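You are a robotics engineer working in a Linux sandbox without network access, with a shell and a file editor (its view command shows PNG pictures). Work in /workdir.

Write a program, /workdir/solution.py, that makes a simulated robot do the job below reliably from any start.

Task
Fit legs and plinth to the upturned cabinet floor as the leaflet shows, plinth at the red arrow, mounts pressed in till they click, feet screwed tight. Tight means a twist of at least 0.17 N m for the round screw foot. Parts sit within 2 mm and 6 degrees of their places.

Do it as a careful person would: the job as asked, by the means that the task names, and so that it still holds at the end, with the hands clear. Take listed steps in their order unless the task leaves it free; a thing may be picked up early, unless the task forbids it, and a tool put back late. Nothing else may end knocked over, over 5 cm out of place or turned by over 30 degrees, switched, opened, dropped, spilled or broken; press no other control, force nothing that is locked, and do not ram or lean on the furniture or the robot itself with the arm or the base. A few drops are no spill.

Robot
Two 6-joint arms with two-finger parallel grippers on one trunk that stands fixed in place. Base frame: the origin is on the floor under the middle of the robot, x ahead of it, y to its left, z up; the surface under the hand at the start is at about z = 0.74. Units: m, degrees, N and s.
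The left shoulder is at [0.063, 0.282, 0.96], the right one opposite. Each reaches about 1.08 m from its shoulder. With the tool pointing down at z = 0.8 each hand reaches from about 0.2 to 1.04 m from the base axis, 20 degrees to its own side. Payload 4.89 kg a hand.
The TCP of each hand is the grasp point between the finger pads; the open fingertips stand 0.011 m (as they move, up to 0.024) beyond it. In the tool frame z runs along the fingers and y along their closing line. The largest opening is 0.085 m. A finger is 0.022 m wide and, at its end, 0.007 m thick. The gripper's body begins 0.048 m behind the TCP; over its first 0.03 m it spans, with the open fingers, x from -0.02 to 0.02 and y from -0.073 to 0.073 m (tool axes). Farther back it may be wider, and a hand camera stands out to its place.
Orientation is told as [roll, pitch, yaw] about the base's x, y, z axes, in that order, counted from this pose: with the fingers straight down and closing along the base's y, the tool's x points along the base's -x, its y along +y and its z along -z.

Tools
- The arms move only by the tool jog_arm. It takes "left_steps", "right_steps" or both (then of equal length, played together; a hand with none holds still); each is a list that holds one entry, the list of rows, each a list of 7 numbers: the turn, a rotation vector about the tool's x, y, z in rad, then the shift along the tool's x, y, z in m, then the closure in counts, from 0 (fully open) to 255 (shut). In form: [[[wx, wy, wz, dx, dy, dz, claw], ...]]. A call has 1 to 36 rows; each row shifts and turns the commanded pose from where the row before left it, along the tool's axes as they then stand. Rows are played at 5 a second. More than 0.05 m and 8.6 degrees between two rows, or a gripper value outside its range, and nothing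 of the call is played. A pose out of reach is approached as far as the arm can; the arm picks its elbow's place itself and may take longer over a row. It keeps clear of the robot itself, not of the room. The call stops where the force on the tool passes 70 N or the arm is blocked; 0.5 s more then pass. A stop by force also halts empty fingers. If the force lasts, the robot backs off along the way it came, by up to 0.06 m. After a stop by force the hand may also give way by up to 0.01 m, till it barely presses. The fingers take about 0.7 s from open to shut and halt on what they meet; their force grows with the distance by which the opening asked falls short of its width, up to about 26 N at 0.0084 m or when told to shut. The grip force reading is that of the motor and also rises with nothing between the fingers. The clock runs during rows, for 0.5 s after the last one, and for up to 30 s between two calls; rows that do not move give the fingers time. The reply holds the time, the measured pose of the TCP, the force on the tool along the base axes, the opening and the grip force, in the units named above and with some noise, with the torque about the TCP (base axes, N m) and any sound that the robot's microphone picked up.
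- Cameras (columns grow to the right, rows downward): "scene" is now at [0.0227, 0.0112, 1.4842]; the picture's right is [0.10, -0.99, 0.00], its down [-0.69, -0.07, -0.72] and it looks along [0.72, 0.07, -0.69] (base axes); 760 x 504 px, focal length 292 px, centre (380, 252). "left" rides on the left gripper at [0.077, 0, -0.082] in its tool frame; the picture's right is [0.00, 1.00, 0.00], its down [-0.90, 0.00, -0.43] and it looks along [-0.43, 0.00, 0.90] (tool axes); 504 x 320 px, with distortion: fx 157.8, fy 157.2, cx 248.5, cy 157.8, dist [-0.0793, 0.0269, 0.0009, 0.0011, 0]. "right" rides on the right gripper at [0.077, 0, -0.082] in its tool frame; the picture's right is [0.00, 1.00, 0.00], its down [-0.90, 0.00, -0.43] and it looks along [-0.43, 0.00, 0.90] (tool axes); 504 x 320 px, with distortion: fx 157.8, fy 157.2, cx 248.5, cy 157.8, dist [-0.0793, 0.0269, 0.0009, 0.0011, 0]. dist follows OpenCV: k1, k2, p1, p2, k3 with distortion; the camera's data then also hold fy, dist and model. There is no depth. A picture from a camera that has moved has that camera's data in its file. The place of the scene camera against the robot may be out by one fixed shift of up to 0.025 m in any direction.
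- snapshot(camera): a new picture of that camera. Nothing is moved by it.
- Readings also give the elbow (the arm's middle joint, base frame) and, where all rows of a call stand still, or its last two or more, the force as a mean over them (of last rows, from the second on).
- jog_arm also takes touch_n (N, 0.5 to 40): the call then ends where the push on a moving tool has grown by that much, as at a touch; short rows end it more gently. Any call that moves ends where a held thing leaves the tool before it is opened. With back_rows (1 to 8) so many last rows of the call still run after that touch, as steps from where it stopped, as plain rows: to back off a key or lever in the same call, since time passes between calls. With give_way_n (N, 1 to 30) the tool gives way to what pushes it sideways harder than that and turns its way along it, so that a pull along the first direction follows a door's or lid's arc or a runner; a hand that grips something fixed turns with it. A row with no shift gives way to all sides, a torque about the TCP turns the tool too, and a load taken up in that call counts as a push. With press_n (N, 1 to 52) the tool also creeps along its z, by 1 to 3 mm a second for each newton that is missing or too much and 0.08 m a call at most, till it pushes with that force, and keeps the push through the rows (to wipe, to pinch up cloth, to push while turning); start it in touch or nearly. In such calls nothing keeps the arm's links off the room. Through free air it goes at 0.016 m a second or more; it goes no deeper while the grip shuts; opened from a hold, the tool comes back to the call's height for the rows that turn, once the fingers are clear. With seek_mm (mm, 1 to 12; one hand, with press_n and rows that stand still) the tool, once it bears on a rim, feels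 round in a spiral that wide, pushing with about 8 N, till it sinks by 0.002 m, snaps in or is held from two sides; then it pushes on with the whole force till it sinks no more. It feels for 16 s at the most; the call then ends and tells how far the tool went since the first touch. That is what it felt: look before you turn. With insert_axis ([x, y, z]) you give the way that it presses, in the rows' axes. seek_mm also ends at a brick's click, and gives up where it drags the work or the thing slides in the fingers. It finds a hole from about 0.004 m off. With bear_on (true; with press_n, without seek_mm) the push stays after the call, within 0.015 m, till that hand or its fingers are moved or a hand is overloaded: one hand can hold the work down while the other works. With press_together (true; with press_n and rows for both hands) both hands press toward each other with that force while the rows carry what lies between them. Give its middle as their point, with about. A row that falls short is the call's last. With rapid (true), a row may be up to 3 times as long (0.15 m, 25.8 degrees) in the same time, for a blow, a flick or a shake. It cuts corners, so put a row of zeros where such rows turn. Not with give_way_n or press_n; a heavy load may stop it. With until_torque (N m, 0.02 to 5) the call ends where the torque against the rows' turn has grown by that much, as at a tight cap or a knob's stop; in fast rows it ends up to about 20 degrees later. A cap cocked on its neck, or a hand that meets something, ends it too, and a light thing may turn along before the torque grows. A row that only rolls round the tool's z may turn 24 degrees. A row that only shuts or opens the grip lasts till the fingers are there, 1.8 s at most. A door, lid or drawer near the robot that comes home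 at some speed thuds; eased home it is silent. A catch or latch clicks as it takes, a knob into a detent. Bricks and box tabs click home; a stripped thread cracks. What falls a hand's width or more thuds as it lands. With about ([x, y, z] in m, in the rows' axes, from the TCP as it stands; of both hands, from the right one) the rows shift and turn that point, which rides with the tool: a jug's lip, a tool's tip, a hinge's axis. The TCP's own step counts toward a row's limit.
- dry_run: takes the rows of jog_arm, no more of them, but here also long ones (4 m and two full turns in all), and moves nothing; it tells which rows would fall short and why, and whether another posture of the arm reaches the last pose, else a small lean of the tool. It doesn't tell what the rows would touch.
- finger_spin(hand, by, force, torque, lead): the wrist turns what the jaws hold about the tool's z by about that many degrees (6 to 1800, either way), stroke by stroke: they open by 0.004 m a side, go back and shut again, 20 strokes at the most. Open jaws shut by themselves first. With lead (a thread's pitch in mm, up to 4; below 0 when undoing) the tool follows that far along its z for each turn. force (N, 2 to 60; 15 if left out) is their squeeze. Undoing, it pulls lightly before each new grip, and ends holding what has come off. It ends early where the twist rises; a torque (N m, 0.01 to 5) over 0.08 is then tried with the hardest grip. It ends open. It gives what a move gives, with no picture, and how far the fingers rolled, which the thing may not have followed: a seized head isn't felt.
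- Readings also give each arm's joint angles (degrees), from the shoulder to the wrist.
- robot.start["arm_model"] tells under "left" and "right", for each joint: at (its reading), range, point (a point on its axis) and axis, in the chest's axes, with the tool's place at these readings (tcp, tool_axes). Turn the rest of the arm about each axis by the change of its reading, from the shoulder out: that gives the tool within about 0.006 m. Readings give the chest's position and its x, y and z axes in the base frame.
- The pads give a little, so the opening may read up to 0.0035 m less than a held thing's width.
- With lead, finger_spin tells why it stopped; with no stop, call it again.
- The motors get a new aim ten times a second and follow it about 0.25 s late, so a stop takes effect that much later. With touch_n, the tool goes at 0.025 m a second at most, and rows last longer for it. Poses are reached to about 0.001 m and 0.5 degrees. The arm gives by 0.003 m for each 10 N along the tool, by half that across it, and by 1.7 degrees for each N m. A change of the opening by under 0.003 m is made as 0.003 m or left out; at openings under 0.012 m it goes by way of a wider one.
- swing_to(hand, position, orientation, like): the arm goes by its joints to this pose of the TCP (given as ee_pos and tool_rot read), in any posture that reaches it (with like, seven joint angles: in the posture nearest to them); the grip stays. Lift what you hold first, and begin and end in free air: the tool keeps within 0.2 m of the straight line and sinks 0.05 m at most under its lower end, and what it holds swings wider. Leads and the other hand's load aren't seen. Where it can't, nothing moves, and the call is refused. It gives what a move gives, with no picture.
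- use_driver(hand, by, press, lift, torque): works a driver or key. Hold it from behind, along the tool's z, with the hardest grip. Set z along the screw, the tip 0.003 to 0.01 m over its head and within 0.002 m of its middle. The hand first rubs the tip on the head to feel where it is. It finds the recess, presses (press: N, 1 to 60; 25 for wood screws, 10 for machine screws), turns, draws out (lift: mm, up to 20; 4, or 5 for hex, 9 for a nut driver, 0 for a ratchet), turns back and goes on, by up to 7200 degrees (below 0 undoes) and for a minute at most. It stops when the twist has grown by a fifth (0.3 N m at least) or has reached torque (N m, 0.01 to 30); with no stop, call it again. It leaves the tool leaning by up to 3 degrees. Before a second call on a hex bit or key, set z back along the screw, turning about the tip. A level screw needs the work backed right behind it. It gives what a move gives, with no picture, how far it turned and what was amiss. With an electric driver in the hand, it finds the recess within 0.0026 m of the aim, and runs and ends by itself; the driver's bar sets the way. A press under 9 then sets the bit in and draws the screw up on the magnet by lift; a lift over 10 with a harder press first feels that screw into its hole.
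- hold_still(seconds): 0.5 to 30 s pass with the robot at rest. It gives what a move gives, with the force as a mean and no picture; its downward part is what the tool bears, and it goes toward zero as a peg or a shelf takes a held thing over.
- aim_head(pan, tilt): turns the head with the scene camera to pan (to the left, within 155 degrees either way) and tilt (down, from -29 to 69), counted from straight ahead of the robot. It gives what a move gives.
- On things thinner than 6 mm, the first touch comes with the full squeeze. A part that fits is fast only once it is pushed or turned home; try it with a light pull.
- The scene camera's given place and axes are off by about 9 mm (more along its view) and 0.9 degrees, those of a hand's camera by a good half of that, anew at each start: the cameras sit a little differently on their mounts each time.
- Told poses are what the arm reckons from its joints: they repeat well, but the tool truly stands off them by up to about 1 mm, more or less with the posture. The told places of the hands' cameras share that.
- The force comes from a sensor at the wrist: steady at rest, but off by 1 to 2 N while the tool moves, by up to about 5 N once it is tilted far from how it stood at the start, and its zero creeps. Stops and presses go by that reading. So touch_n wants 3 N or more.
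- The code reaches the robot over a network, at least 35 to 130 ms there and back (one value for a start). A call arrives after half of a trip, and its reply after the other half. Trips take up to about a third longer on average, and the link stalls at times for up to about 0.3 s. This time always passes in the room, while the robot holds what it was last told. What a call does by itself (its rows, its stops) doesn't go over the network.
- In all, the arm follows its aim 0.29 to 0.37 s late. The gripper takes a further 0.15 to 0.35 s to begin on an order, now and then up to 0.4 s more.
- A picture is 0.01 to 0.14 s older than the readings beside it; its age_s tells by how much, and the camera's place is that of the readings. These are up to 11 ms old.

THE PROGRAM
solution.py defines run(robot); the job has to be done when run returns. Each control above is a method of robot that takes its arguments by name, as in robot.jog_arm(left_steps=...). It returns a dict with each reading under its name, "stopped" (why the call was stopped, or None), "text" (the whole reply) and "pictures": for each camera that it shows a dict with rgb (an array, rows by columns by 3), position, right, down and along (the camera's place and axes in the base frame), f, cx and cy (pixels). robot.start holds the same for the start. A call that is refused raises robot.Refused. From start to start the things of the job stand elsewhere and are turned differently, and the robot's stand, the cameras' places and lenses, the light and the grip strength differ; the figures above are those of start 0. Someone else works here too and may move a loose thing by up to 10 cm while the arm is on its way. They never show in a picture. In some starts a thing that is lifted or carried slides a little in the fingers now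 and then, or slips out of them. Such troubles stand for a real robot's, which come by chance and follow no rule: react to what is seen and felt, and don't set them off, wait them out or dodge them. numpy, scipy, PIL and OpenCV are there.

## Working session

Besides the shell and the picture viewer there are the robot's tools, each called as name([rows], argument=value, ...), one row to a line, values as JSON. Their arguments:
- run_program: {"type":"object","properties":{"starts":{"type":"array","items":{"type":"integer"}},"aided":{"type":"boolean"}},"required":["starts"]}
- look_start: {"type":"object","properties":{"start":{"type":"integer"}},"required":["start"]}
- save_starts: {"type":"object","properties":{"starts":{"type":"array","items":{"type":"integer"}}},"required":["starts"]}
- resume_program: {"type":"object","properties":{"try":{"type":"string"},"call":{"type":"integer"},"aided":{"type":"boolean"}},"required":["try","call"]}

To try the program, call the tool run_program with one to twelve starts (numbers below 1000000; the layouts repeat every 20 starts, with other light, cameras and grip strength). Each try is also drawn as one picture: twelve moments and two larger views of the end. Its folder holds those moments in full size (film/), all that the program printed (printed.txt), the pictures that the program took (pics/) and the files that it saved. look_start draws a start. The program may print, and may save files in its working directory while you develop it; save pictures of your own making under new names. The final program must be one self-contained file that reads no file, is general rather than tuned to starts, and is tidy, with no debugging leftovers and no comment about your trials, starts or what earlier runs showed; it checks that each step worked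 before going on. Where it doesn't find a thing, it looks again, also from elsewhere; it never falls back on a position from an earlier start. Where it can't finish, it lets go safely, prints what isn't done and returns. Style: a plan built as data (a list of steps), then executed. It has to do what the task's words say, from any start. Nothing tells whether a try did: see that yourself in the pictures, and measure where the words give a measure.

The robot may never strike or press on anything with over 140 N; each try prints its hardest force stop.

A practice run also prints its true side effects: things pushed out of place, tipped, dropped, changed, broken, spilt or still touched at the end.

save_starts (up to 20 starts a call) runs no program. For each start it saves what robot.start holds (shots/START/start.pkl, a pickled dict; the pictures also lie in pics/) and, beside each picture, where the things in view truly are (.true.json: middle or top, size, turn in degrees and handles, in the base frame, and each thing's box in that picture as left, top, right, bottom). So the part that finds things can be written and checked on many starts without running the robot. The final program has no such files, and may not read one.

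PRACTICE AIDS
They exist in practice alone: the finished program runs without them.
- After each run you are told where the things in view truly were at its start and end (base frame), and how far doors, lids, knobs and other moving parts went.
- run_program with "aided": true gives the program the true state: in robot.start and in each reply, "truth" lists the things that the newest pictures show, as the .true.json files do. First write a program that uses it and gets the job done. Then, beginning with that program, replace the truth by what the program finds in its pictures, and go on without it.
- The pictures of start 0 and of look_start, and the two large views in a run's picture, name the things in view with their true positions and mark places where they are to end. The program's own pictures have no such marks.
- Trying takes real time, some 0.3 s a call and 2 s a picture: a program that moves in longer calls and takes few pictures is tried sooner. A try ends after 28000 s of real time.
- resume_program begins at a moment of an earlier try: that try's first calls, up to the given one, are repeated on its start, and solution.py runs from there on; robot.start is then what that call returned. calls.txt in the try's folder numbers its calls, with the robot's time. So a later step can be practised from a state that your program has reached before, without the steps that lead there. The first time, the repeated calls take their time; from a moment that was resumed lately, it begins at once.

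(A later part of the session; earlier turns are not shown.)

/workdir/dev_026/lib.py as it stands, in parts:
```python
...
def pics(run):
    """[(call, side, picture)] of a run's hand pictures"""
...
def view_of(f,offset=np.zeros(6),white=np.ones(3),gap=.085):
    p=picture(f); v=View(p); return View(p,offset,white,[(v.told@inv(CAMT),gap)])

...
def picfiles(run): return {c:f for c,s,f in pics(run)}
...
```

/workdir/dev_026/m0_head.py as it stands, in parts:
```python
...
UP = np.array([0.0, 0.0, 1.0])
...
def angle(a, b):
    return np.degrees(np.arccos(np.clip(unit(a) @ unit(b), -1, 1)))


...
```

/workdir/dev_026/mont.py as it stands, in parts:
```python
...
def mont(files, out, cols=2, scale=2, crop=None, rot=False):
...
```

View /tmp/v319.png

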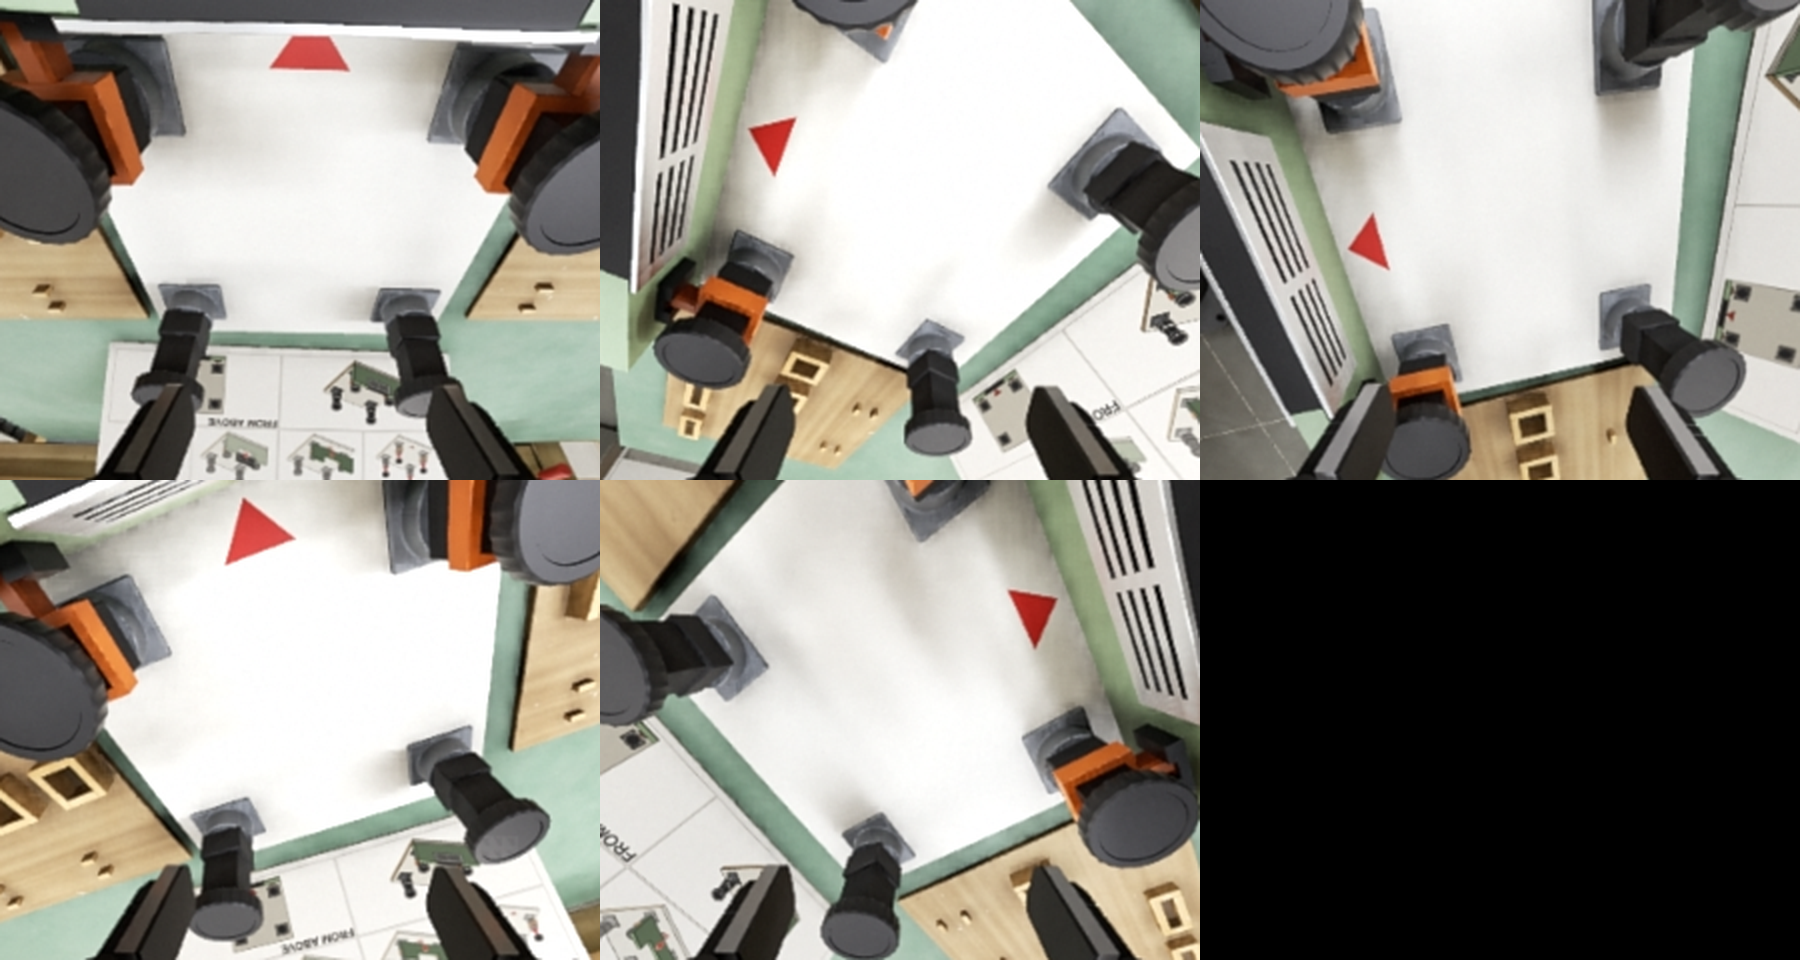

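```bash
cd /workdir; cat dev/m5_bench.py; cat dev/t_mc.py; cat /tmp/b.py; cat runs/026_start323/printed.txt
```

```text
# ------------------------------------------------------------------- bench

SAFE_Z = TABLE_Z + 0.115
STANDOFF = 0.055
SIGHT = np.array([-0.14, 0, 0.99])
DETOURS = [(0, 0), (0.03, 0.006), (0.06, 0.015), (0.1, 0.03), (0.14, 0.05), (0.12, 0.15), (0.24, 0.2)]


class Bench:
    """What is known to stand on the bench, and the ways that the arms can take among it."""

    def __init__(self, arms, floor):
        self.arms, self.floor = arms, Part(FLOOR, floor)
        self.boards = [Part(LEAFLET, shift(floor[0, 3] + 0.17, floor[1, 3], TABLE_Z))]
        self.loose, self.fitted, self.misses = [], [], []

    def things(self, but=None):
        return [p for p in (self.floor, *self.boards, *self.loose, *self.fitted) if p is not but]

    def other(self, arm):
        return next(a for a in self.arms if a is not arm)

    def move_floor(self, pose):
        move = pose @ inv(self.floor.pose)
        for part in (self.floor, *self.fitted):
            part.pose = move @ part.pose

    def clearance(self, middles, radii, obstacles):
        """For each row of balls, its least gap to the table and the obstacles; 0.03 stands for plenty."""
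        radii = np.broadcast_to(radii, middles.shape[:2])
        gaps = np.minimum(middles[..., 2] - TABLE_Z, 0.72 - abs(middles[..., 1] - self.floor.pose[1, 3])) - radii
        for obstacle in obstacles:
            low, high = obstacle.bounds
            near = np.maximum(low - middles, middles - high).max(2) - radii < 0.03
            if near.any():
                gaps[near] = np.minimum(gaps[near], obstacle.distance(middles[near]) - radii[near])
        return np.minimum(gaps.min(1), 0.03)

    def effort(self, arm, tools, gaps, rise=0.0, but=None):
        """What it costs to work at each of these tool poses, coming in along the fingers or down from rise above.

        Leaning and scant room cost; a pose that cannot be had costs infinity.
        """
        lean = np.degrees(np.arccos(np.clip(-tools[:, 2, 2], -1, 1)))
        gaps, room = np.broadcast_to(gaps, len(tools)), np.where(lean < 66, 0.03, -1)
        stations = [tools, backed(tools, STANDOFF / 3), backed(tools, STANDOFF)]
        stations += [lifted(tools, rise / 2), lifted(tools, rise)] if rise else []
        for station in stations:
            live = np.flatnonzero(room > -MM)
            if len(live):
                q, reached = arm.inverse(station[live])
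                room[live[~reached]], live = -1, live[reached]
            if len(live):
                room[live] = np.minimum(room[live], self.clearance(*arm.balls(q[reached], gaps[live]), self.things(but)))
        scant = (np.maximum(4 - room / MM, 0) / 2.2) ** 2 + 0.015 * np.maximum(9 - room / MM, 0)
        return np.where(room > -MM, (lean / 30) ** 2 + scant, np.inf)

    def sidestep(self, part):
        """The shift that brings a loose part out from under what is fitted, so that it can be lifted; mostly none."""
        def room(shifts, obstacles):
            points = (apply(part.pose, part.shape.points)[:, None] + shifts).reshape(-1, 3)
            return min([2 * MM] + [p.distance(points).min() for p in obstacles])

        def way(step):
            return np.vstack([np.linspace(step / 3, step, 3), np.linspace(step, step + UP * 0.04, 7)])

        none = np.zeros(3)
        if room(way(none), self.fitted) > room(none, self.fitted) - 2 * MM:
            return none
        steps = [turn("z", yaw)[:3, :3] @ (length, 0, rise) for length in (0.015, 0.03) for rise in (0.003, 0.012)
                 for yaw in range(0, 360, 30)]
        return max([none, *steps],
                   key=lambda s: room(way(s), self.fitted) + 0.3 * room(way(s), self.things(part)) - 0.02 * norm(s))

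    def route(self, arm, goal):
        """Tool poses, a row apart, that lead to the goal clear of everything, and the arm's lowest point at each.

        Where it can, the way crosses the bench above SAFE_Z.
        """
        def via(tool, up, inward):
            return shift(*(UP * up + unit((arm.points[0] - tool[:3, 3]) * (1, 1, 0)) * inward)) @ tool

        obstacles, stride, fallback = [*self.things(), self.other(arm).body()], 0.03 if arm.part else 0.045, None
        for first, second in sorted(itertools.product(DETOURS, DETOURS), key=lambda d: np.sum(d)):
            corners, reached = arm.inverse(np.array([arm.aim, via(arm.aim, *first), via(goal, *second), goal]))
            if not (reached[3] and (reached[1] or not any(first)) and reached[2]):
                continue
            fine = np.vstack([np.linspace(a, b, 60) for a, b in zip(corners, corners[1:])])
            tools = arm.forward(fine)[0]
            steps = np.array([apart(a, b) for a, b in zip(tools, tools[1:])])
            rows = np.r_[0, np.cumsum((steps / (stride, 7.5)).max(1) + 1e-9)]
            marks = np.linspace(0, rows[-1], 3 * int(rows[-1] + 1) + 1)
            q = np.column_stack([np.interp(marks, rows, angles) for angles in fine.T])
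            tools, (middles, radii) = arm.forward(q)[0], arm.balls(q, arm.gap, True)
            room, low = self.clearance(middles, radii, obstacles), (middles[..., 2] - radii).min(1)
            away = np.array([tools[:, :3, 3] - tools[k, :3, 3] for k in (0, -1)])
            needed = np.minimum((room[[0, -1], None] - 2 * MM + 0.05 * norm(away, axis=2)).min(0), 0.016)
            if (room >= needed).all():
                way = list(tools[3::3]), low[3::3]
                if (low[norm(away[..., :2], axis=2).min(0) > 0.03] > SAFE_Z).all():
                    return way
                fallback = way if fallback is None or (low < SAFE_Z).sum() < 3 * (fallback[1] < SAFE_Z).sum() else fallback
        return fallback

    def travel(self, arm, goal, tolerance=3 * MM):
        """Takes the tool to a pose; the last of the way down among the parts is felt out."""
        found = self.route(arm, goal)
        if not found:
            raise Trouble("no free way for the arm")
        poses, low = found
        high = max((k + 1 for k, z in enumerate(low) if z > SAFE_Z - 0.02), default=0)
        for leg, options in ((poses[:high], {}), (poses[high:], {"touch_n": 9})):
            if leg:
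                if stopped := arm.play(leg, **options):
                    raise Trouble(f"the arm did not get through: {stopped}")
                arm.trim(leg[-1], tolerance)

    def park(self, arm):
        """Takes an arm out of the way; one that holds a part stays over the bench."""
        x, y = self.floor.pose[:2, 3]
        home = (shift(min(x, 0.8), y + 0.4 * arm.sign, 0.97) if arm.part else shift(0.45, y + 0.48 * arm.sign, 1.05)) @ DOWN
        if apart(arm.aim, home)[0] > 0.02:
            self.travel(arm, home)

    def engage(self, arm):
        """Makes room for an arm."""
        self.park(self.other(arm))

    def look_at(self, arm, point, yaw, pitch, distance):
        """A list with the view of a point from about that side, empty if the hand cannot get there."""
        for lean, more in itertools.product(range(0, 45, 5), (0, 0.04)):
            tool = turn("y", -lean) @ turn("z", yaw * arm.sign) @ turn("y", pitch) @ DOWN
            tool = placed(tool, point - tool[:3, :3] @ (CAMERA + SIGHT * (distance + more)))
            q, reached = arm.inverse(np.array([tool, shift(0.01) @ tool]))
            if (reached.all() and tool[2, 3] > SAFE_Z + 0.015
                    and self.clearance(*arm.balls(q[:1], arm.gap), self.things())[0] > 0.02 and self.route(arm, tool)):
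                self.travel(arm, tool, 10 * MM)
                return [arm.look()]
        return []

from lib import *
rng=np.random.default_rng(int(sys.argv[1])); S=sorted(glob.glob('/workdir/runs/02[45]_*/state_*.pkl')); out=[]; t0=time.time()
def scene(path):
    J=restore(path.split('runs/')[1][:-4]); b=J.bench
    step=next((s for s in PLAN if sum(p.shape is s.shape for p in b.fitted)<len(s.seats)),None)
    return J,b,step
while time.time()-t0<float(sys.argv[2]):
    path=S[rng.integers(len(S))]; J,b,step=scene(path)
    if step is None or step.shape in LONG and rng.random()<.5: continue
    sh=step.shape; mine=[p for p in b.loose if p.shape is sh]
    if not mine: continue
    b.loose.remove(mine[0]); things=b.things(); f=b.floor.pose[:3,3]
    def room(T): 
        pts=apply(T,np.vstack([sh.points,sh.skin])); return min([1]+[p.distance(pts).min() for p in things if norm(p.middle-pts[0])<p.shape.radius+2*sh.radius+.01])
    for _ in range(30):
        R=turn('z',rng.uniform(0,360))@sh.rests[rng.integers(len(sh.rests))]
        xy=f[:2]+rng.uniform(-1,1,2)*(.19,.3); T=placed(R,np.r_[xy-apply(R,sh.middle)[:2],0]); low=apply(T,sh.corners)[:,2].min()
        pose=None
        for z in LEVELS:
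            P=lifted(T,TABLE_Z+z-low+.8*MM)
            under=headroom(apply(P,sh.middle)[None]*(1,1,0)+(0,0,TABLE_Z+z+2*MM),things)[0]
            if room(P)>0 and under<3*MM: pose=P; break
        if pose is not None and apply(pose,sh.middle)[0]<b.boards[0].pose[0,3]: break
    else: continue
    if rng.random()<.5 and z==0:
        d=turn('z',rng.uniform(0,360))[:3,0]*2*MM
        for _ in range(25):
            if room(shift(*d)@pose)<=0: break
            pose=shift(*d)@pose
    m=Part(sh,lifted(pose,-.8*MM),.5); b.loose.append(m)
    c=[]
    for a in sorted(J.arms,key=lambda a:-a.sign*m.middle[1]):
        c.append(pick_options(b,a,m).costs.min())
        if np.isfinite(c[-1]): break
    out.append((path,sh.name,m.pose,min(c)))
pickle.dump(out,open(f'/tmp/mc{sys.argv[1]}.pkl','wb'))
from lib import *
R=pickle.load(open('/tmp/mc0.pkl','rb'))+pickle.load(open('/tmp/mc1.pkl','rb'))
for n in ('mount','leg','catch','foot','plinth','vent'):
    c=np.array([r[3] for r in R if r[1]==n]); print(n,len(c),'inf',np.isinf(c).sum(),'>4',(c>4).sum())
k=0
for path,n,pose,c in R:
    if np.isinf(c) and k<45:
        k+=1; b=restore(path.split('runs/')[1][:-4]).bench; m=Part(SH[n],pose); pts=apply(pose,SH[n].points)
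        print(n,(m.middle*1e3).astype(int),'tilt %.0f'%angle(pose[:3,2],UP),[(p.shape.name,int(p.distance(pts).min()*1e3)) for p in b.things() if p.distance(pts).min()<.02])
mount fitted
mount fitted
setback: the mount slipped out of the fingers
setback: the fingers did not get round the part
setback: the mount slipped out of the fingers
setback: the mount slipped out of the fingers
setback: the mount slipped out of the fingers
mount fitted
setback: the mount cannot be got at
setback: the mount cannot be got at
setback: the mount cannot be got at
setback: the mount cannot be got at
setback: the mount cannot be got at
setback: the mount cannot be got at
setback: the mount cannot be got at
setback: the mount cannot be got at
setback: the mount cannot be got at
setback: the mount cannot be got at
setback: the mount cannot be got at
setback: the mount cannot be got at
setback: the mount cannot be got at
setback: the mount cannot be got at
stopped: too many setbacks; not fitted: 1 x mount, 4 x leg, 2 x catch, 4 x foot, 1 x plinth, 1 x vent
```

```bash
cd /workdir; cat dev/m4_arm.py
```

```text
# -------------------------------------------------------------------- arms

OPEN = 0.085
EMPTY = 0.007
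LEEWAY = 0.0045
CAMERA = np.array([0.077, 0, -0.082])
DOWN = np.diag([-1.0, 1, -1, 1])


@functools.lru_cache(None)
def hand_balls(gap):
    """Balls (x, y, z, radius) in the tool frame that fill the fingers, the gripper and its camera."""
    half, tip = gap / 2 / MM, fingertip(gap) / MM
    finger = [(x, half + 3.5, tip - z, 3.5) for x in (-7.8, -2.6, 2.6, 7.8) for z in (3.2, 8, 13, 18)]
    finger += [(x, half + 6.5, tip - z, 6.5) for x in (-5.5, 5.5) for z in (24, 32)]
    finger += [(x, half + 15, tip - 44, 13) for x in (-4, 4)]
    finger += [(x, (half + 15) * (1 - f) + 45 * f, (tip - 44) * (1 - f) - 80 * f, 16) for x in (-4, 4) for f in (0.4, 0.9)]
    finger += [(-7, 18, -63, 15), (7, 18, -63, 15), (0, 22, -95, 32), (88, 12, -102, 23), (-45, 12, -98, 19), (-45, 12, -122, 19)]
    balls = np.vstack([finger, np.multiply(finger, (1, -1, 1, 1)), [
        (0, 0, -68, 20), (0, 0, -100, 39), (0, 0, -135, 42), (0, 0, -175, 45),
        (58, 0, -120, 18)]])
    return balls * MM


class Balls:
    """An obstacle made of balls."""

    def __init__(self, middles, radii):
        self.middles, self.radii = middles, radii
        self.bounds = (middles - radii[:, None]).min(0), (middles + radii[:, None]).max(0)

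    def distance(self, points):
        return (cdist(points, self.middles) - self.radii).min(1)


def rotations(axis, angles):
    return Rotation.from_rotvec(np.outer(angles, axis)).as_matrix()


def swing(axis, a, b):
    """The angles about an axis from directions a to directions b."""
    return np.arctan2(np.cross(a, b) @ axis, (a * b).sum(-1) - (a @ axis) * (b @ axis))


class Arm:
    """One arm: its kinematics, its readings, its plain moves and its camera."""

    def __init__(self, robot, side):
        self.robot, self.side, self.sign = robot, side, 1 if side == "left" else -1
        model, chest, joints = robot.start["arm_model"][side], robot.start["chest position"], [0, 1, 3, 4, 5, 6]
        self.at, self.limits = np.radians(model["at"])[joints], np.radians(model["range"])[joints]
        self.limits += np.radians([(5, -5), (5, -5), (8, -12), (8, -8), (200, -20), (4, -4)])
        self.points, self.axes = np.add(model["point"], chest)[joints], unit(np.array(model["axis"])[joints])
        self.rest = np.eye(4)
        self.rest[:3, :3] = Rotation.from_matrix(np.transpose(model["tool_axes"])).as_matrix()
        self.rest[:3, 3] = np.add(model["tcp"], chest)
        self.hand_length = (self.rest[:3, 3] - self.points[4]) @ self.rest[:3, 2]
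        self.offset, self.white, self.bias = np.zeros(6), np.ones(3), np.zeros(3)
        self.claw, self.width, self.heard = 0, 0.0, ""
        self.part = self.grip = self.lost_at = None
        self.read(robot.start)
        self.aim = self.pose

    def forward(self, q):
        """Tool poses for rows of joint angles, with the places of the joints."""
        R, t, joints = np.eye(3)[None], np.zeros((len(q), 3)), []
        for point, axis, angles in zip(self.points, self.axes, (q - self.at).T):
            joints.append(R @ point + t)
            R = R @ rotations(axis, angles)
            t = joints[-1] - R @ point
        tools = np.tile(np.eye(4), (len(q), 1, 1))
        tools[:, :3, :3], tools[:, :3, 3] = R, t
        return tools @ self.rest, np.stack(joints, 1)

    def inverse(self, tools):
        """Joint angles for tool poses, in the posture of the start, and which of the poses are within reach."""
        P, A, (x0, _, z0, tcp) = self.points, self.axes, self.rest[:3].T

        def undo(axis, angles, *vectors):
            return [(rotations(axis, -angles) @ v[..., None])[..., 0] for v in vectors]

        def flat(v):
            return v - np.multiply.outer(v @ A[1], A[1])

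        wrist0 = tcp - self.hand_length * z0
        x, z, wrist = tools[:, :3, 0], tools[:, :3, 2], tools[:, :3, 3] - self.hand_length * tools[:, :3, 2] - P[0]
        aside = (wrist0 - P[0]) @ A[1]
        ahead = np.sqrt(np.maximum(norm(wrist[:, :2], axis=1) ** 2 - aside ** 2, 0))
        pan = swing(A[0], np.outer(ahead, unit(flat(wrist0 - P[0]) * (1, 1, 0))) + aside * A[1], wrist)
        x, z, wrist = undo(A[0], pan, x, z, wrist)
        link = unit(np.cross(A[1], z)) * np.sign(np.cross(A[1], z0) @ A[4])
        span = flat(wrist + P[0] - (wrist0 - P[4]) @ A[4] * link - P[1])
        upper, fore = flat(P[2] - P[1]), flat(P[3] - P[2])
        cosine = ((span ** 2).sum(1) - upper @ upper - fore @ fore) / (2 * norm(upper) * norm(fore))
        elbow = np.sign(swing(A[1], upper, fore)) * np.arccos(np.clip(cosine, -1, 1)) - swing(A[1], upper, fore)
        lift = swing(A[1], upper + rotations(A[1], elbow) @ fore, span)
        pitch = swing(A[1], A[4], link)
        x, z = undo(A[1], pitch, x, z)
        yaw = swing(A[4], z0, z)
        roll = swing(A[5], x0, *undo(A[4], yaw, x))
        q = self.at + np.column_stack([pan, lift, elbow * (A[2] @ A[1]), (pitch - lift - elbow) * (A[3] @ A[1]), yaw, roll])
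        middle = self.limits.mean(1)
        q = (q - middle + np.pi) % (2 * np.pi) + middle - np.pi
        return q, ((q > self.limits[:, 0]) & (q < self.limits[:, 1])).all(1)

    def balls(self, q, gaps, loaded=False):
        """For rows of joint angles: the middles of balls that fill the hand, wrist and forearm, and their radii.

        With loaded, points on the part that the hand holds come along.
        """
        tools, joints = self.forward(q)
        hand = np.array([hand_balls(round(gap, 3)) for gap in np.broadcast_to(gaps, len(q))])
        if loaded and self.part:
            load = apply(self.grip, self.part.shape.points[::len(self.part.shape.points) // 90 + 1])
            hand = np.concatenate([hand, np.tile(np.pad(load, ((0, 0), (0, 1))), (len(q), 1, 1))], 1)
        wrist = tools[:, :3, 3] - self.hand_length * tools[:, :3, 2]
        links = [a + (b - a) * f for a, b, fractions in (
            (wrist, joints[:, 4], (0, 0.5, 1, 1.15)), (joints[:, 4], joints[:, 3], (0.4, 0.8, 1.1)),
            (joints[:, 3], joints[:, 2], (0.15, 0.3, 0.45, 0.6))) for f in fractions]
        middles = hand[..., :3] @ tools[:, :3, :3].transpose(0, 2, 1) + tools[:, None, :3, 3]
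        return np.concatenate([middles, np.stack(links, 1)], 1), np.r_[hand[0, :, 3], np.full(len(links), 0.058)]

    def body(self):
        """The arm as it stands, with what it holds."""
        middles, radii = self.balls(self.inverse(self.pose[None])[0], self.gap, True)
        return Balls(middles[0], radii)

    @property
    def askew(self):
        """Whether the fingers are not shut on the width that they were meant to hold."""
        return abs(self.gap - self.width) > LEEWAY

    def read(self, reply):
        def value(name):
            return np.array(reply[f"{self.side}_{name}"], float)

        turned = twist(Rotation.from_euler("xyz", value("tool_rot"), True).as_rotvec())
        self.pose = placed(turned @ DOWN, value("ee_pos") - self.bias)
        self.force, self.torque, self.gap = value("contact_force"), value("torque"), float(value("finger_gap"))
        self.heard += str(reply.get("heard", ""))
        return reply

    def play(self, poses, **options):
        """Moves the tool through poses that lie a row apart; returns why it was stopped, if it was."""
        steps = [inv(a) @ b for a, b in zip([self.aim, *poses], poses)]
        rows = [[*map(float, rotvec_of(step)), *map(float, step[:3, 3]), self.claw] for step in steps]
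        for first in range(0, len(rows), 36):
            reply = self.read(self.robot.jog_arm(**{f"{self.side}_steps": [rows[first:first + 36]]}, **options))
            self.aim = self.pose if reply["stopped"] or "press_n" in options else poses[min(first + 36, len(rows)) - 1]
            if self.part and (self.gap < EMPTY or "left the tool" in str(reply["stopped"])):
                self.settle(1.5)
                raise Trouble(f"something fell from the {self.part.shape.name}")
            if reply["stopped"]:
                return reply["stopped"]
        return None

    def line(self, goal, stride=0.02, **options):
        """Moves the tool straight to a pose, by at most stride in a row."""
        distance, degrees = apart(self.aim, goal)
        count = int(max(distance / stride, degrees / 5)) + 1
        return self.play([between(self.aim, goal, (k + 1) / count) for k in range(count)], **options)

    def push(self, way, force, stride=5 * MM):
        """Shifts the tool until it meets that force; returns how far it fell short."""
        goal = shift(*way) @ self.aim
        return (goal - self.pose)[:3, 3] @ unit(way) if self.line(goal, stride, touch_n=force) else 0.0

    def trim(self, goal, tolerance=0.3 * MM):
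        """Brings the tool to within tolerance (and as many degrees as mm) of a pose close by, in free air."""
        for _ in range(4):
            if apart(self.pose, self.aim)[0] > 2 * MM:
                self.settle()
            distance, degrees = apart(self.pose, goal)
            if max(distance, degrees * MM) < tolerance:
                return
            self.aim = self.pose
            if self.line(goal, 5 * MM, touch_n=9):
                break
        if apart(self.pose, goal)[0] > tolerance + 2 * MM:
            raise Trouble("the arm did not get to its place")

    def turning_pace(self):
        """The degrees in a row by which the tool can be turned about an upright line."""
        return 18 if angle(self.aim[:3, 2], -UP) < 4 else 8

    def twist(self, axis):
        """The torque on the tool about the upright line through that point."""
        return (self.torque + np.cross(self.pose[:3, 3] - axis, self.force))[2]

    def settle(self, seconds=0.5):
        """Takes readings at rest, and notes where a part was lost."""
        self.read(self.robot.hold_still(seconds=seconds))
        if self.part and self.gap < EMPTY:
            name, self.part, self.lost_at = self.part.shape.name, None, self.pose[:3, 3]
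            raise Trouble(f"the {name} slipped out of the fingers")

    def fingers(self, gap):
        """Opens the fingers to about that gap, letting go, or shuts them for a gap of 0."""
        self.claw, self.part = int(np.interp(gap, (0, OPEN), (255, 0))), None
        self.play([self.aim])

    def look(self, holder=None, error=None):
        """A view from the hand's camera; with a holder, it is set in the tool frame of that arm."""
        (holder or self).settle()
        picture = self.robot.snapshot(camera=self.side)["pictures"][self.side]
        hands = [(shift(*self.bias) @ arm.pose, arm.gap) for arm in {self, holder or self}]
        frame = (inv(holder.pose) if holder else np.eye(4)) @ shift(*-self.bias)
        return View(picture, self.offset, self.white, hands, frame, error)
```

```bash
cd /workdir; cat > /tmp/a.py <<'E'
from lib import *
run='026_start323'
T={int(l.split()[0]):l.split()[1] for l in open(f'/workdir/runs/{run}/calls.txt')}
P=pics(run)
print(len(P))
for c,s,f in P[:175]:
    if s=='scene': continue
    v=view_of(f); t=v.hands[0][0]
    print(c,T[c],s[0],(t[:3,3]*1e3).astype(int),'lean %.0f'%angle(t[:3,2],-UP), end=' | ')
E
dev/py /tmp/a.py; cat dev/mont.py; cat dev/debug.py
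```

```text
415
5 6.7 l [819 -34 918] lean 25 | 8 10.2 l [846 -35 920] lean 15 | 11 13.2 l [811 -77 911] lean 10 | 14 17.2 l [843 -58 919] lean 16 | 17 21.4 l [856   0 916] lean 5 | 20 25.1 l [829 232 960] lean 5 | 23 28.3 l [801 201 960] lean 25 | 26 32.2 l [ 981  281 1004] lean 15 | 29 34.9 l [990 424 966] lean 17 | 32 38.5 l [772 442 960] lean 25 | 35 42.6 l [846 392 955] lean 10 | 39 52.1 r [849 -29 919] lean 25 | 42 56.5 r [877 -26 921] lean 15 | 45 59.5 r [854  14 914] lean 5 | 48 63.5 r [888  -4 919] lean 11 | 51 67.3 r [888 -64 916] lean 5 | 54 71.1 r [ 830 -289  960] lean 5 | 57 74.3 r [ 802 -258  961] lean 25 | 60 77.4 r [ 998 -338  967] lean 15 | 63 80.1 r [ 992 -481  967] lean 17 | 66 84.0 r [ 773 -499  961] lean 25 | 69 88.0 r [ 847 -450  956] lean 10 | 74 126.5 l [776 275 879] lean 18 | 77 130.9 l [776 300 880] lean 18 | 81 135.2 l [765 288 844] lean 1 | 95 159.2 l [ 876 -129  912] lean 50 | 97 160.3 r [ 922 -235  935] lean 46 | 100 163.2 r [ 922 -235  935] lean 46 | 103 166.2 r [ 922 -235  935] lean 46 | 108 179.1 l [796  68 854] lean 1 | 110 180.2 l [796  68 854] lean 1 | 122 204.1 l [769 367 879] lean 18 | 125 208.5 l [769 392 880] lean 18 | 129 212.8 l [749 380 843] lean 6 | 140 235.0 l [ 874 -129  912] lean 50 | 142 236.1 r [ 923 -239  934] lean 46 | 145 239.1 r [ 923 -239  934] lean 46 | 148 242.0 r [ 923 -238  934] lean 46 | 153 255.0 l [ 793 -127  847] lean 7 | 155 256.2 l [ 793 -127  847] lean 7 | 171 288.1 r [ 826 -316  877] lean 18 | 174 292.5 r [ 826 -341  878] lean 18 | 179 298.2 r [ 834 -328  844] lean 13 | 194 325.2 r [876  68 915] lean 50 | 196 326.3 l [919 176 935] lean 46 | 199 329.3 l [919 176 935] lean 46 | 202 332.2 l [919 176 935] lean 46 | 211 349.7 r [851 -29 919] lean 25 | 214 353.3 r [878 -28 921] lean 15 | 217 356.3 r [856  12 914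] lean 5 | 220 360.3 r [889  -8 919] lean 11 | 223 364.1 r [886 -66 916] lean 5 | 227 370.1 r [892 -26 947] lean 20 | 230 373.6 r [853  -3 942] lean 28 | 233 375.9 r [895  -3 948] lean 15 | 236 379.5 r [859  19 942] lean 27 | 242 394.2 l [847 -39 920] lean 25 | 246 398.8 l [874 -32 922] lean 15 | 250 402.9 l [838 -73 913] lean 15 | 254 407.9 l [874 -32 922] lean 15 | 258 412.9 l [870  10 916] lean 5 | 262 417.5 l [825 247 960] lean 5 | 266 421.8 l [813 186 961] lean 25 | 270 425.6 l [977 284 964] lean 20 | 274 430.1 l [991 417 966] lean 17 | 278 435.0 l [765 423 960] lean 25 | 282 439.6 l [844 412 955] lean 10 | 287 448.5 r [851 -21 919] lean 25 | 290 452.1 r [877 -28 921] lean 15 | 293 455.1 r [855  12 914] lean 10 | 296 459.1 r [892 -29 921] lean 10 | 299 463.1 r [874 -71 916] lean 5 | 302 466.5 r [ 827 -307  961] lean 5 | 305 469.6 r [ 815 -247  961] lean 25 | 308 472.6 r [ 997 -346  968] lean 15 | 311 475.3 r [ 991 -480  967] lean 17 | 314 478.4 r [ 765 -484  961] lean 25 | 317 481.6 r [ 844 -473  956] lean 10 | 323 523.0 l [1009   68  902] lean 32 | 327 528.4 l [985  69 894] lean 37 | 333 536.3 l [1003   71  822] lean 37 | 349 561.0 l [849 -25 919] lean 25 | 352 564.6 l [875 -29 921] lean 15 | 355 567.6 l [837 -69 911] lean 10 | 358 571.6 l [854 -57 955] lean 16 | 361 575.4 l [876   5 917] lean 10 | 365 581.4 l [989 112 975] lean 27 | 368 585.0 l [974  73 973] lean 28 | 371 587.1 l [992  73 939] lean 30 | 374 590.7 l [959  50 923] lean 39 | 378 597.6 l [999  74 896] lean 31 | 381 602.0 l [999  73 896] lean 37 | 385 608.7 l [995  66 820] lean 44 | 400 641.4 l [875 -83 913] lean 60 | 402 642.5 r [ 922 -192  951] lean 36 | 405 645.5 r [ 922 -192  951] lean 36 | 408 648.4 r [ 922 -192  951] lean 36 | 417 667.6 l [849 -26 919] lean 25 | 420 671.2 l [876 -28 921] lean 15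 | 423 674.2 l [839 -69 911] lean 10 | 426 678.2 l [872 -53 918] lean 16 | 429 682.0 l [874   7 917] lean 10 | 433 688.0 l [941 107 946] lean 20 | 436 691.6 l [901  85 941] lean 28 | 439 693.8 l [928  85 985] lean 15 | 442 697.4 l [908  62 942] lean 26 | 448 717.4 r [936  -5 892] lean 21 | 452 722.8 r [932 -29 893] lean 27 | 458 734.0 r [917 -13 847] lean 15 | 475 761.2 r [851 -37 919] lean 25 | 478 764.8 r [877 -28 921] lean 15 | 481 767.8 r [844   8 913] lean 5 | 484 771.8 r [879  10 916] lean 13 | 487 775.6 r [882 -58 919] lean 10 | 491 781.2 r [888 -42 947] lean 20 | 494 784.8 r [849 -20 942] lean 28 | 497 787.1 r [892 -19 949] lean 15 | 500 790.8 r [856   2 942] lean 26 | 506 809.5 l [850 -36 919] lean 25 | 509 813.1 l [876 -28 922] lean 15 | 512 816.1 l [843 -70 913] lean 15 | 515 820.1 l [876 -26 922] lean 15 | 518 824.2 l [872  14 916] lean 5 | 521 827.6 l [826 251 961] lean 5 | 524 830.8 l [816 188 962] lean 25 | 527 834.5 l [978 288 966] lean 20 | 531 839.0 l [991 421 967] lean 17 | 535 843.1 l [764 424 961] lean 25 | 539 847.4 l [843 416 955] lean 10 | 544 857.0 r [852 -21 919] lean 25 | 547 860.6 r [878 -29 921] lean 15 | 550 863.6 r [857  11 914] lean 10 | 553 867.6 r [892 -31 920] lean 10 | 556 871.6 r [873 -72 916] lean 5 | 559 875.0 r [ 828 -310  961] lean 5 | 562 878.1 r [ 817 -246  961] lean 25 | 565 881.5 r [ 998 -346  967] lean 15 | 568 884.2 r [ 993 -480  966] lean 17 | 571 887.4 r [ 766 -483  961] lean 25 | 575 891.6 r [ 845 -475  955] lean 10 | 579 911.9 r [ 714 -446  875] lean 18 | 582 916.4 r [ 718 -471  875] lean 18 | 586 920.9 r [ 701 -457  828] lean 8 | 603 946.7 r [849 -31 919] lean 25 | 606 950.3 r [877 -28 921] lean 15 | 609 953.3 r [852  12 914] lean 5 | 612 957.3 r [873  -1 956] lean 12 | 615 961.1 r [890 -64 917] lean 5 | 619 966.9 r [ 774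 -313  947] lean 20 | 622 970.6 r [ 736 -292  942] lean 28 | 625 973.4 r [ 844 -291  940] lean 5 | 628 977.0 r [ 775 -268  947] lean 20 | 632 996.1 r [ 824 -315  879] lean 18 | 635 1000.5 r [ 829 -338  879] lean 18 | 639 1005.2 r [ 820 -346  844] lean 14 | 654 1030.0 r [826  68 917] lean 50 | 656 1031.1 l [890 144 966] lean 41 | 659 1034.1 l [890 144 966] lean 41 | 662 1037.0 l [890 144 966] lean 41 | 667 1049.2 r [961  64 852] lean 32 | 669 1050.4 r [961  64 852] lean 32 | 682 1076.0 r [993 -43 905] lean 30 | 685 1080.4 r [969 -43 896] lean 39 | 692 1088.3 r [853 -19 920] lean 25 | 696 1093.0 r [879 -26 922] lean 14 | 700 1097.0 r [857  14 915] lean 9 | 704 1102.0 r [893 -27 921] lean 9 | 708 1107.0 r [875 -69 918] lean 4 | 713 1114.8 r [987 -65 943] lean 25 | 717 1119.4 r [980 -42 942] lean 27 | 721 1122.4 r [974 -42 940] lean 29 | 725 1127.2 r [941 -19 925] lean 39 | 730 1136.5 r [994 -42 905] lean 31 | 734 1142.0 r [969 -42 897] lean 36 | import sys
from PIL import Image
def mont(files, out, cols=2, scale=2, crop=None, rot=False):
    ims=[Image.open(f).convert('RGB') if isinstance(f,str) else Image.fromarray(f) for f in files]
    if crop: ims=[i.crop(crop) for i in ims]
    if rot: ims=[i.rotate(180) for i in ims]
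    ims=[i.resize((int(i.width*scale),int(i.height*scale)),Image.BICUBIC) for i in ims]
    w=max(i.width for i in ims); h=max(i.height for i in ims)
    rows=(len(ims)+cols-1)//cols
    W=Image.new('RGB',(w*cols,h*rows))
    for k,i in enumerate(ims): W.paste(i,((k%cols)*w,(k//cols)*h))
    W.save(out)

# ======================= development hooks (not part of the final program)
import pickle, time, traceback, sys, warnings; warnings.simplefilter('ignore')
from PIL import Image
np.set_printoptions(suppress=True, linewidth=200, precision=1)
LOG = open('log.txt', 'w', buffering=1); STATE = dict(calls=0, t=0, truth=[], depth=0, pic=0, last={})
def log(*a): print('%4d %6.1f' % (STATE['calls'], STATE['t']), '  ' * STATE['depth'], *a, file=LOG)
def pp(T): return '%s %s' % (np.round(T[:3, 3] * 1e3, 1), np.round(Rotation.from_matrix(T[:3, :3]).as_euler('xyz', degrees=True), 1))
class Spy:
    def __init__(s, robot): s.r = robot; s.start = robot.start; s.Refused = robot.Refused; s.last = robot.start
    def __getattr__(s, name):
        def f(**k):
            STATE['calls'] += 1
            rep = getattr(s.r, name)(**k); STATE['t'] = rep.get('t', STATE['t'])
            if name == 'snapshot':
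                STATE['truth'] = rep.get('truth', [])
            s.last = rep
            extra = [l for l in rep['text'].split('\n') if not l.startswith(('left_', 'right_', 't:', 'chest', 'head ', 'left joints', 'right joints'))]
            extra = [l for l in extra if 'as much as was asked' not in l and 'torque grew' not in l]
            if name != 'snapshot' and extra: log('>>', name, {a: b for a, b in k.items() if 'steps' not in a}, extra)
            return rep
        return f
def crop(view, parts, tag, w=130, size=390):
    c = np.round(view.project(parts[0].middle)); w = 260 if parts[0].shape in (PLINTH, FLOOR) else 180 if parts[0].shape is VENT else w; sc = size / w
    if parts[0].shape in (PLINTH, FLOOR): c = np.clip(c, (130, 130), (374, 190))
    x0, y0 = c - w / 2
    im = cv2.warpAffine(view.picture['rgb'], np.array([[sc, 0, -x0 * sc], [0, sc, -y0 * sc]], float), (size, size), flags=cv2.INTER_CUBIC)
    im = (255 * (im / 255.) ** .75).astype(np.uint8)
    for p, col in zip(parts, ((255, 0, 255), (0, 255, 255))):
        e = visible(p.shape, p.pose, view, [q for q in parts if q is not p])[0]
        for q in (view.project(apply(p.pose, p.shape.points[e])) - (x0, y0)) * sc: cv2.circle(im, (int(round(q[0])), int(round(q[1]))), 1, col, -1)
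    im = im[::-1, ::-1].copy(); cv2.putText(im, '%d %s' % (STATE['calls'], tag), (3, 16), 0, .55, (255, 255, 0), 2)
    return im
def shot(views, parts, tag, w=130):
    Image.fromarray(np.hstack([crop(v, parts, tag, w) for v in views])).save('dbg_%04d_%s.jpg' % (STATE['calls'], tag.split()[0]), quality=88)
def true_of(part):
    T = [t for t in STATE['truth'] if t['name'].endswith(part.shape.name)]
    if not T: return ''
    t = min(T, key=lambda t: norm(part.middle - t['centre']))
    return 'err %s tilt %.1f/%s yaw %.0f/%s' % ((part.middle - t['centre']) * 1e3, angle(part.pose[:3, 2], UP), t.get('tilt'), heading(part.pose), t.get('yaw'))
def hook(cls, name, before=None, after=None):
    f = getattr(cls, name)
    def g(self, *a, **k):
        ctx = before(self, *a, **k) if before else None
        STATE['depth'] += 1
        try: r = f(self, *a, **k)
        except Trouble as e:
            if not getattr(e, 'told', 0):
                log('!!', name, e); e.told = 1
            raise
        except ValueError: log('!!', traceback.format_exc()); raise
        finally: STATE['depth'] -= 1
        if after: after(self, r, ctx, *a, **k)
        return r
    setattr(cls, name, g)
_match, _look = match, Arm.look
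def match(shape, pose, views, others=()):
    s = _match(shape, pose, views, others); STATE['last'] = dict(part=Part(shape, pose, s), views=views); return s
def look(self, *a):
    v = STATE['view'] = _look(self, *a); v.call = STATE['calls']; v.side = self.side; v.truth = STATE['truth']; return v
Arm.look = look
def dump(job):
    S = dict(arms=[{k: v for k, v in vars(a).items() if k not in ('robot', 'part')} | dict(held=a.part and (a.part.shape.name, a.part.score)) for a in job.arms],
             floor=job.bench.floor.pose, boards=[(p.shape.name if p.shape is LEAFLET else TRAYS.index(p.shape), p.pose) for p in job.bench.boards],
             loose=[(p.shape.name, p.pose, p.score) for p in job.bench.loose], fitted=[(p.shape.name, p.pose) for p in job.bench.fitted], t=STATE['t'])
    pickle.dump(S, open('state_%04d.pkl' % STATE['calls'], 'wb'))
def restore(robot, path):
    S = pickle.load(open(path, 'rb')); SH = {s.shape.name: s.shape for s in PLAN} | dict(leaflet=LEAFLET) | dict(enumerate(TRAYS))
    _init, Arm.__init__ = Arm.__init__, lambda *a: None
    job = Job(robot, PLAN); Arm.__init__ = _init
    for a, d in zip(job.arms, S['arms']):
        a.lost_at = None; a.width = d["gap"]; vars(a).update(d); a.robot = robot; a.part = d['held'] and Part(SH[d['held'][0]], np.eye(4), d['held'][1])
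        if a.bias.ndim == 2: a.bias = (a.bias @ S['floor'] - S['floor'])[:3, 3]
    b = job.bench = Bench(job.arms, S['floor']); b.boards = [Part(SH[n], p) for n, p in S['boards']]
    b.loose = [Part(SH[n], p, s) for n, p, s in S['loose']]; b.fitted = [Part(SH[n], p) for n, p in S['fitted']]
    STATE['calls'] = int(path[-8:-4]); return job
def record(**k):
    with open('rec.pkl', 'ab') as f: pickle.dump(dict(call=STATE['calls'], truth=STATE['truth'], **k), f)
def meta(v): return dict(hands=v.hands, frame=v.frame, told=v.told, pose=v.pose, white=v.white, call=v.call, side=v.side, shared=v.error is not None, truth=v.truth)
def things(job, but=None): return [(TRAYS.index(p.shape) if p.shape in TRAYS else p.shape.name, p.pose) for p in job.bench.things(but)]
def fmt(a): return 'F %s T %s gap %.1f' % (a.force, np.array2string(a.torque, precision=2), a.gap * 1e3)
def gauged(s, r, c, arm):
    L = STATE['last']; sh = arm.part.shape
    log('gauge %.2f' % L['part'].score, pp(placed(arm.grip @ inv(c), apply(arm.grip, sh.middle) - apply(c, sh.middle))), 'bias', L['views'][1].error * 1e3, 'gap %.1f' % (arm.gap * 1e3), 'z %.0f' % (arm.pose[2, 3] * 1e3), true_of(Part(sh, shift(*arm.bias) @ arm.pose @ arm.grip)))
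    shot(L['views'], [L['part']], 'gauge', 110); record(kind='gauge', shape=sh.name, nominal=c, grip=arm.grip, views=[meta(v) for v in L['views']], tool=shift(*arm.bias) @ arm.pose)
def sighted(s, r, c, arm, step, goal):
    L = STATE['last']; held = Part(step.shape, arm.pose @ arm.grip)
    log('seat %.2f' % L['part'].score, 'floor', (r[0] - goal)[:3, 3] * 1e3, '%.1f' % heading(r[0] @ inv(goal)), 'host', (r[1] - r[0])[:3, 3] * 1e3, '%.1f' % heading(r[1] @ inv(r[0])), 'tool', arm.side, pp(arm.pose @ DOWN), true_of(Part(step.shape, shift(*arm.bias) @ held.pose)))
    shot([STATE['view']], [L['part'], held], 'seat'); record(kind='seat', shape=step.shape.name, view=meta(STATE['view']), goal=r[0], target=r[1], held=held.pose, things=things(s), floor=c)
hook(Job, 'fit', lambda s, step, seats: (dump(s), log('FIT', step.shape.name, len(seats), 'setbacks', s.setbacks)))
def updated(s, r, c, regions):
    T = {t['name'] + str(np.round(t['centre'], 2)): t for views, _, _ in regions for v in views for t in getattr(v, 'truth', [])}.values()
    known = s.bench.loose + s.bench.fitted + s.held()
    log('update', 'missing', [m.name for m in s.missing()], 'new', [(p.shape.name, round(float(p.score), 2), *map(int, p.middle * 1e3)) for p in s.bench.loose if p not in c], 'gone', [(p.shape.name, *map(int, p.middle * 1e3)) for p in c if p not in s.bench.loose],
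        'UNSEEN', [(t['name'].split()[-1], np.array(t['centre']) * 1e3, t.get('tilt'), t.get('yaw')) for t in T if t['name'].split()[-1] in [x.shape.name for x in PLAN] and not any(t['name'].endswith(p.shape.name) and norm(p.middle - t['centre']) < .012 for p in known)])
    record(kind='update', things=things(s), before=[(p.shape.name, p.pose, p.score) for p in c], regions=[([meta(v) for v in views if hasattr(v, 'call')], centre, reach) for views, centre, reach in regions])
hook(Job, 'update', lambda s, regions: list(s.bench.loose), updated)
hook(Job, 'take_stock', None, lambda s, r, c: log('stock', pp(s.bench.floor.pose), [(a.bias * 1e3, a.offset[:3] * 1e3) for a in s.arms], [(round(float(p.score), 2), pp(p.pose)) for p in s.bench.boards]))
hook(Job, 'choose', None, lambda s, r, c, *a: log('choose', r[2].side, pp(r[0].pose), '%.2f' % r[0].score, r[1]))
hook(Job, 'inspect', lambda s, arm, part: part.pose, lambda s, r, c, arm, part: (log('inspect %.2f' % part.score, pp(part.pose), 'moved %.1f' % (norm(apply(c, part.shape.middle) - part.middle) * 1e3), true_of(part)), shot(r, [part], 'inspect'), record(kind='inspect', shape=part.shape.name, before=c, after=part.pose, views=[meta(v) for v in r], things=things(s, part))))
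hook(Job, 'best_grasp', None, lambda s, r, c, arm, part, *a: log('grasp', pp(GRASPS[part.shape].tools[r[0]] @ DOWN), 'tool', pp(r[1] @ DOWN), 'gap %.0f' % (r[2] * 1e3)))
hook(Bench, 'sidestep', None, lambda s, r, c, part: r.any() and log('SIDESTEP', r * 1e3))
hook(Job, 'take', lambda s, arm, tool, w, *x: log('take, last match %.2f' % STATE['last']['part'].score, true_of(STATE['last']['part'])), lambda s, r, c, arm, tool, w, *x: log('took', pp(inv(tool) @ arm.pose), fmt(arm), 'want %.1f' % (w * 1e3)))
hook(Job, 'gauge', lambda s, arm: arm.grip, gauged)
hook(Job, 'sight_seat', lambda s, *a: s.bench.floor.pose, sighted)
hook(Arm, 'push', None, lambda a, r, c, way, force, *x: (r or a.part and 'target' in STATE) and log('push', way * 1e3, force, 'short %.1f' % (r * 1e3), fmt(a), pp(inv(STATE['target']) @ a.pose @ a.grip) if a.part and 'target' in STATE else ''))
def confirmed(s, r, c, step, arm, part, seat):
    L = STATE['last']; log('confirm %.2f' % L['part'].score, len(L['views']), pp(inv(placed(part.pose, s.seat_pose(seat)[:3, 3])) @ L['part'].pose), true_of(Part(part.shape, shift(*arm.bias) @ L['part'].pose))); shot(L['views'], [L['part']], 'confirm')
hook(Job, 'confirm', None, confirmed)
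hook(Job, 'stroke', lambda s, arm, *a: (arm.force, STATE.update(tw=[])), lambda s, r, c, arm, at, span, free: log('stroke', arm.side, 'span %d free %.0f turned %.0f' % (span, free, r), 'F0', c[0], fmt(arm), 'twist %.2f' % _twist(arm, s.placed.part.middle), 'lean %.0f' % angle(arm.pose[:3, 2], -UP), ' '.join('%.2f' % t for t in STATE['tw'])))
_twist = Arm.twist
hook(Arm, 'twist', None, lambda a, r, c, *x: STATE['tw'].append(r))
hook(Job, 'follow_floor', lambda s, *a: s.bench.floor.pose, lambda s, r, c, views, rough: (not r or len(views) > 1 or s.placed) and log('follow', r, len(views), '%.2f' % STATE['last']['part'].score, pp(placed(s.bench.floor.pose @ inv(c), (s.bench.floor.pose - c)[:3, 3]))))
for _n in ('hand_over', 'put_down', 'recover', 'search', 'survey', 'screw', 'press_mounts', 'true_up'):
    if hasattr(Job, _n): hook(Job, _n, lambda s, *a, _n=_n: log(_n.upper()))
_best_fit = best_fit
def best_fit(shape, poses, views, others=(), slack=(9, 9, 9, 20, 20, 20)):
    r = _best_fit(shape, poses, views, others, slack); STATE['last'] = dict(part=r, views=views)
    if shape is PLINTH and slack[4] == 0.1:
        f = next((t for t in STATE['truth'] if 'floor' in t['name']), None)
        log('plinth %.2f' % r.score, len(views), pp(inv(poses[0]) @ r.pose), 'middle', (apply(inv(poses[0]) @ r.pose, PLINTH.middle) - PLINTH.middle) * 1e3,
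            'truth', f and [(t['name'][-6:], apply(inv(shift(*f['centre']) @ turn('z', f['yaw'])), np.array(t['centre'])) * 1e3, t['tilt']) for t in STATE['truth'] if t['name'].endswith(('plinth', 'vent'))])
        record(kind='true', shape='plinth', nominal=poses[0], seen=r.pose, views=[meta(v) for v in views], things=[(TRAYS.index(p.shape) if p.shape in TRAYS else p.shape.name, p.pose) for p in others])
    return r
_settle = Arm.settle
def settle(a, *x):
    _settle(a, *x); STATE['rest'] = (STATE.get('rest', [0]) + [a.force[2]])[-2:]
Arm.settle = settle
hook(Job, 'fetch', None, lambda s, r, c, step, seats: log('load %s %.2f' % (step.shape.name, STATE['rest'][0] - STATE['rest'][1])))
_slid0 = shifted_grip
def shifted_grip(shape, grip, view):
    r = _slid0(shape, grip, view)
    if r is not None: log('SLID', apply(r - grip, shape.middle) * 1e3)
    return r
#EXPERIMENT
hook(Bench, 'travel'); hook(Job, 'carry')
hook(Job, 'insert', lambda s, arm, step, target: STATE.update(target=target), lambda s, r, c, *a: (log('inserted'), STATE.pop('target')))
_run = run
def run(robot):
    t0 = time.time(); robot = Spy(robot)
    try:
        if RESUME:
            import os
            job = restore(robot, '/workdir/runs/' + next(r for r in RESUME.split(',') if r.split('/')[0].split('_')[1] == os.getcwd().split('_')[-1])); n = 0
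            for step in PLAN:
                seats = [s for s in step.seats if not any(p.shape is step.shape and norm((p.pose - job.seat_pose(s))[:3, 3]) < .01 for p in job.bench.fitted)]
                while seats and n < LIMIT:
                    seats.remove(job.persist(job.fit, step, seats)); print(step.shape.name, 'fitted'); n += 1
            job.stand_back()
        else: _run(robot)
    except Exception: log(traceback.format_exc()); print(traceback.format_exc()[-700:])
    log('END wall %.0f' % (time.time() - t0))
```

```bash
cd /workdir; cat > /tmp/a.py <<'E'
from lib import *
F=picfiles('026_start323')
mont([F[c] for c in (179,194,196,202,333,385,400,405,458,484,586,639)],'/tmp/v.png',cols=4,scale=1.6,crop=(110,10,390,250),rot=True)
E
dev/py /tmp/a.py; d=runs/026_start323/calls.txt; sed -n '202,210p;333,347p;408,416p;458,474p;586,602p' $d | tr '\n' ';'
```

```text
202 332.2 s snapshot;203 335.8 s jog_arm;204 338.8 s jog_arm;205 340.9 s hold_still;206 341.9 s hold_still;207 343.0 s hold_still;208 344.8 s jog_arm;209 348.5 s jog_arm;210 349.7 s hold_still;333 536.3 s snapshot;334 537.8 s jog_arm;335 538.7 s jog_arm;336 539.6 s jog_arm;337 540.4 s jog_arm;338 541.3 s jog_arm;339 544.4 s jog_arm;340 546.7 s jog_arm;341 547.9 s jog_arm;342 549.2 s jog_arm;343 550.2 s hold_still;344 552.3 s jog_arm;345 553.4 s hold_still;346 554.6 s jog_arm;347 560.0 s jog_arm;408 648.4 s snapshot;409 652.1 s jog_arm;410 656.4 s jog_arm;411 658.4 s hold_still;412 659.5 s hold_still;413 660.5 s hold_still;414 662.2 s jog_arm;415 666.5 s jog_arm;416 667.5 s hold_still;458 734.0 s snapshot;459 735.7 s jog_arm;460 736.7 s jog_arm;461 737.5 s jog_arm;462 738.4 s jog_arm;463 739.3 s jog_arm;464 742.1 s jog_arm;465 744.0 s jog_arm;466 746.5 s jog_arm;467 747.5 s hold_still;468 749.1 s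 jog_arm;469 751.2 s hold_still;470 752.2 s hold_still;471 753.3 s hold_still;472 755.1 s jog_arm;473 760.1 s jog_arm;474 761.2 s hold_still;586 920.9 s snapshot;587 922.2 s jog_arm;588 923.1 s jog_arm;589 923.9 s jog_arm;590 924.8 s jog_arm;591 925.7 s jog_arm;592 928.8 s jog_arm;593 930.9 s jog_arm;594 933.4 s jog_arm;595 934.4 s hold_still;596 937.5 s jog_arm;597 939.6 s hold_still;598 940.6 s hold_still;599 941.7 s hold_still;600 943.5 s jog_arm;601 945.6 s jog_arm;602 946.7 s hold_still;
```

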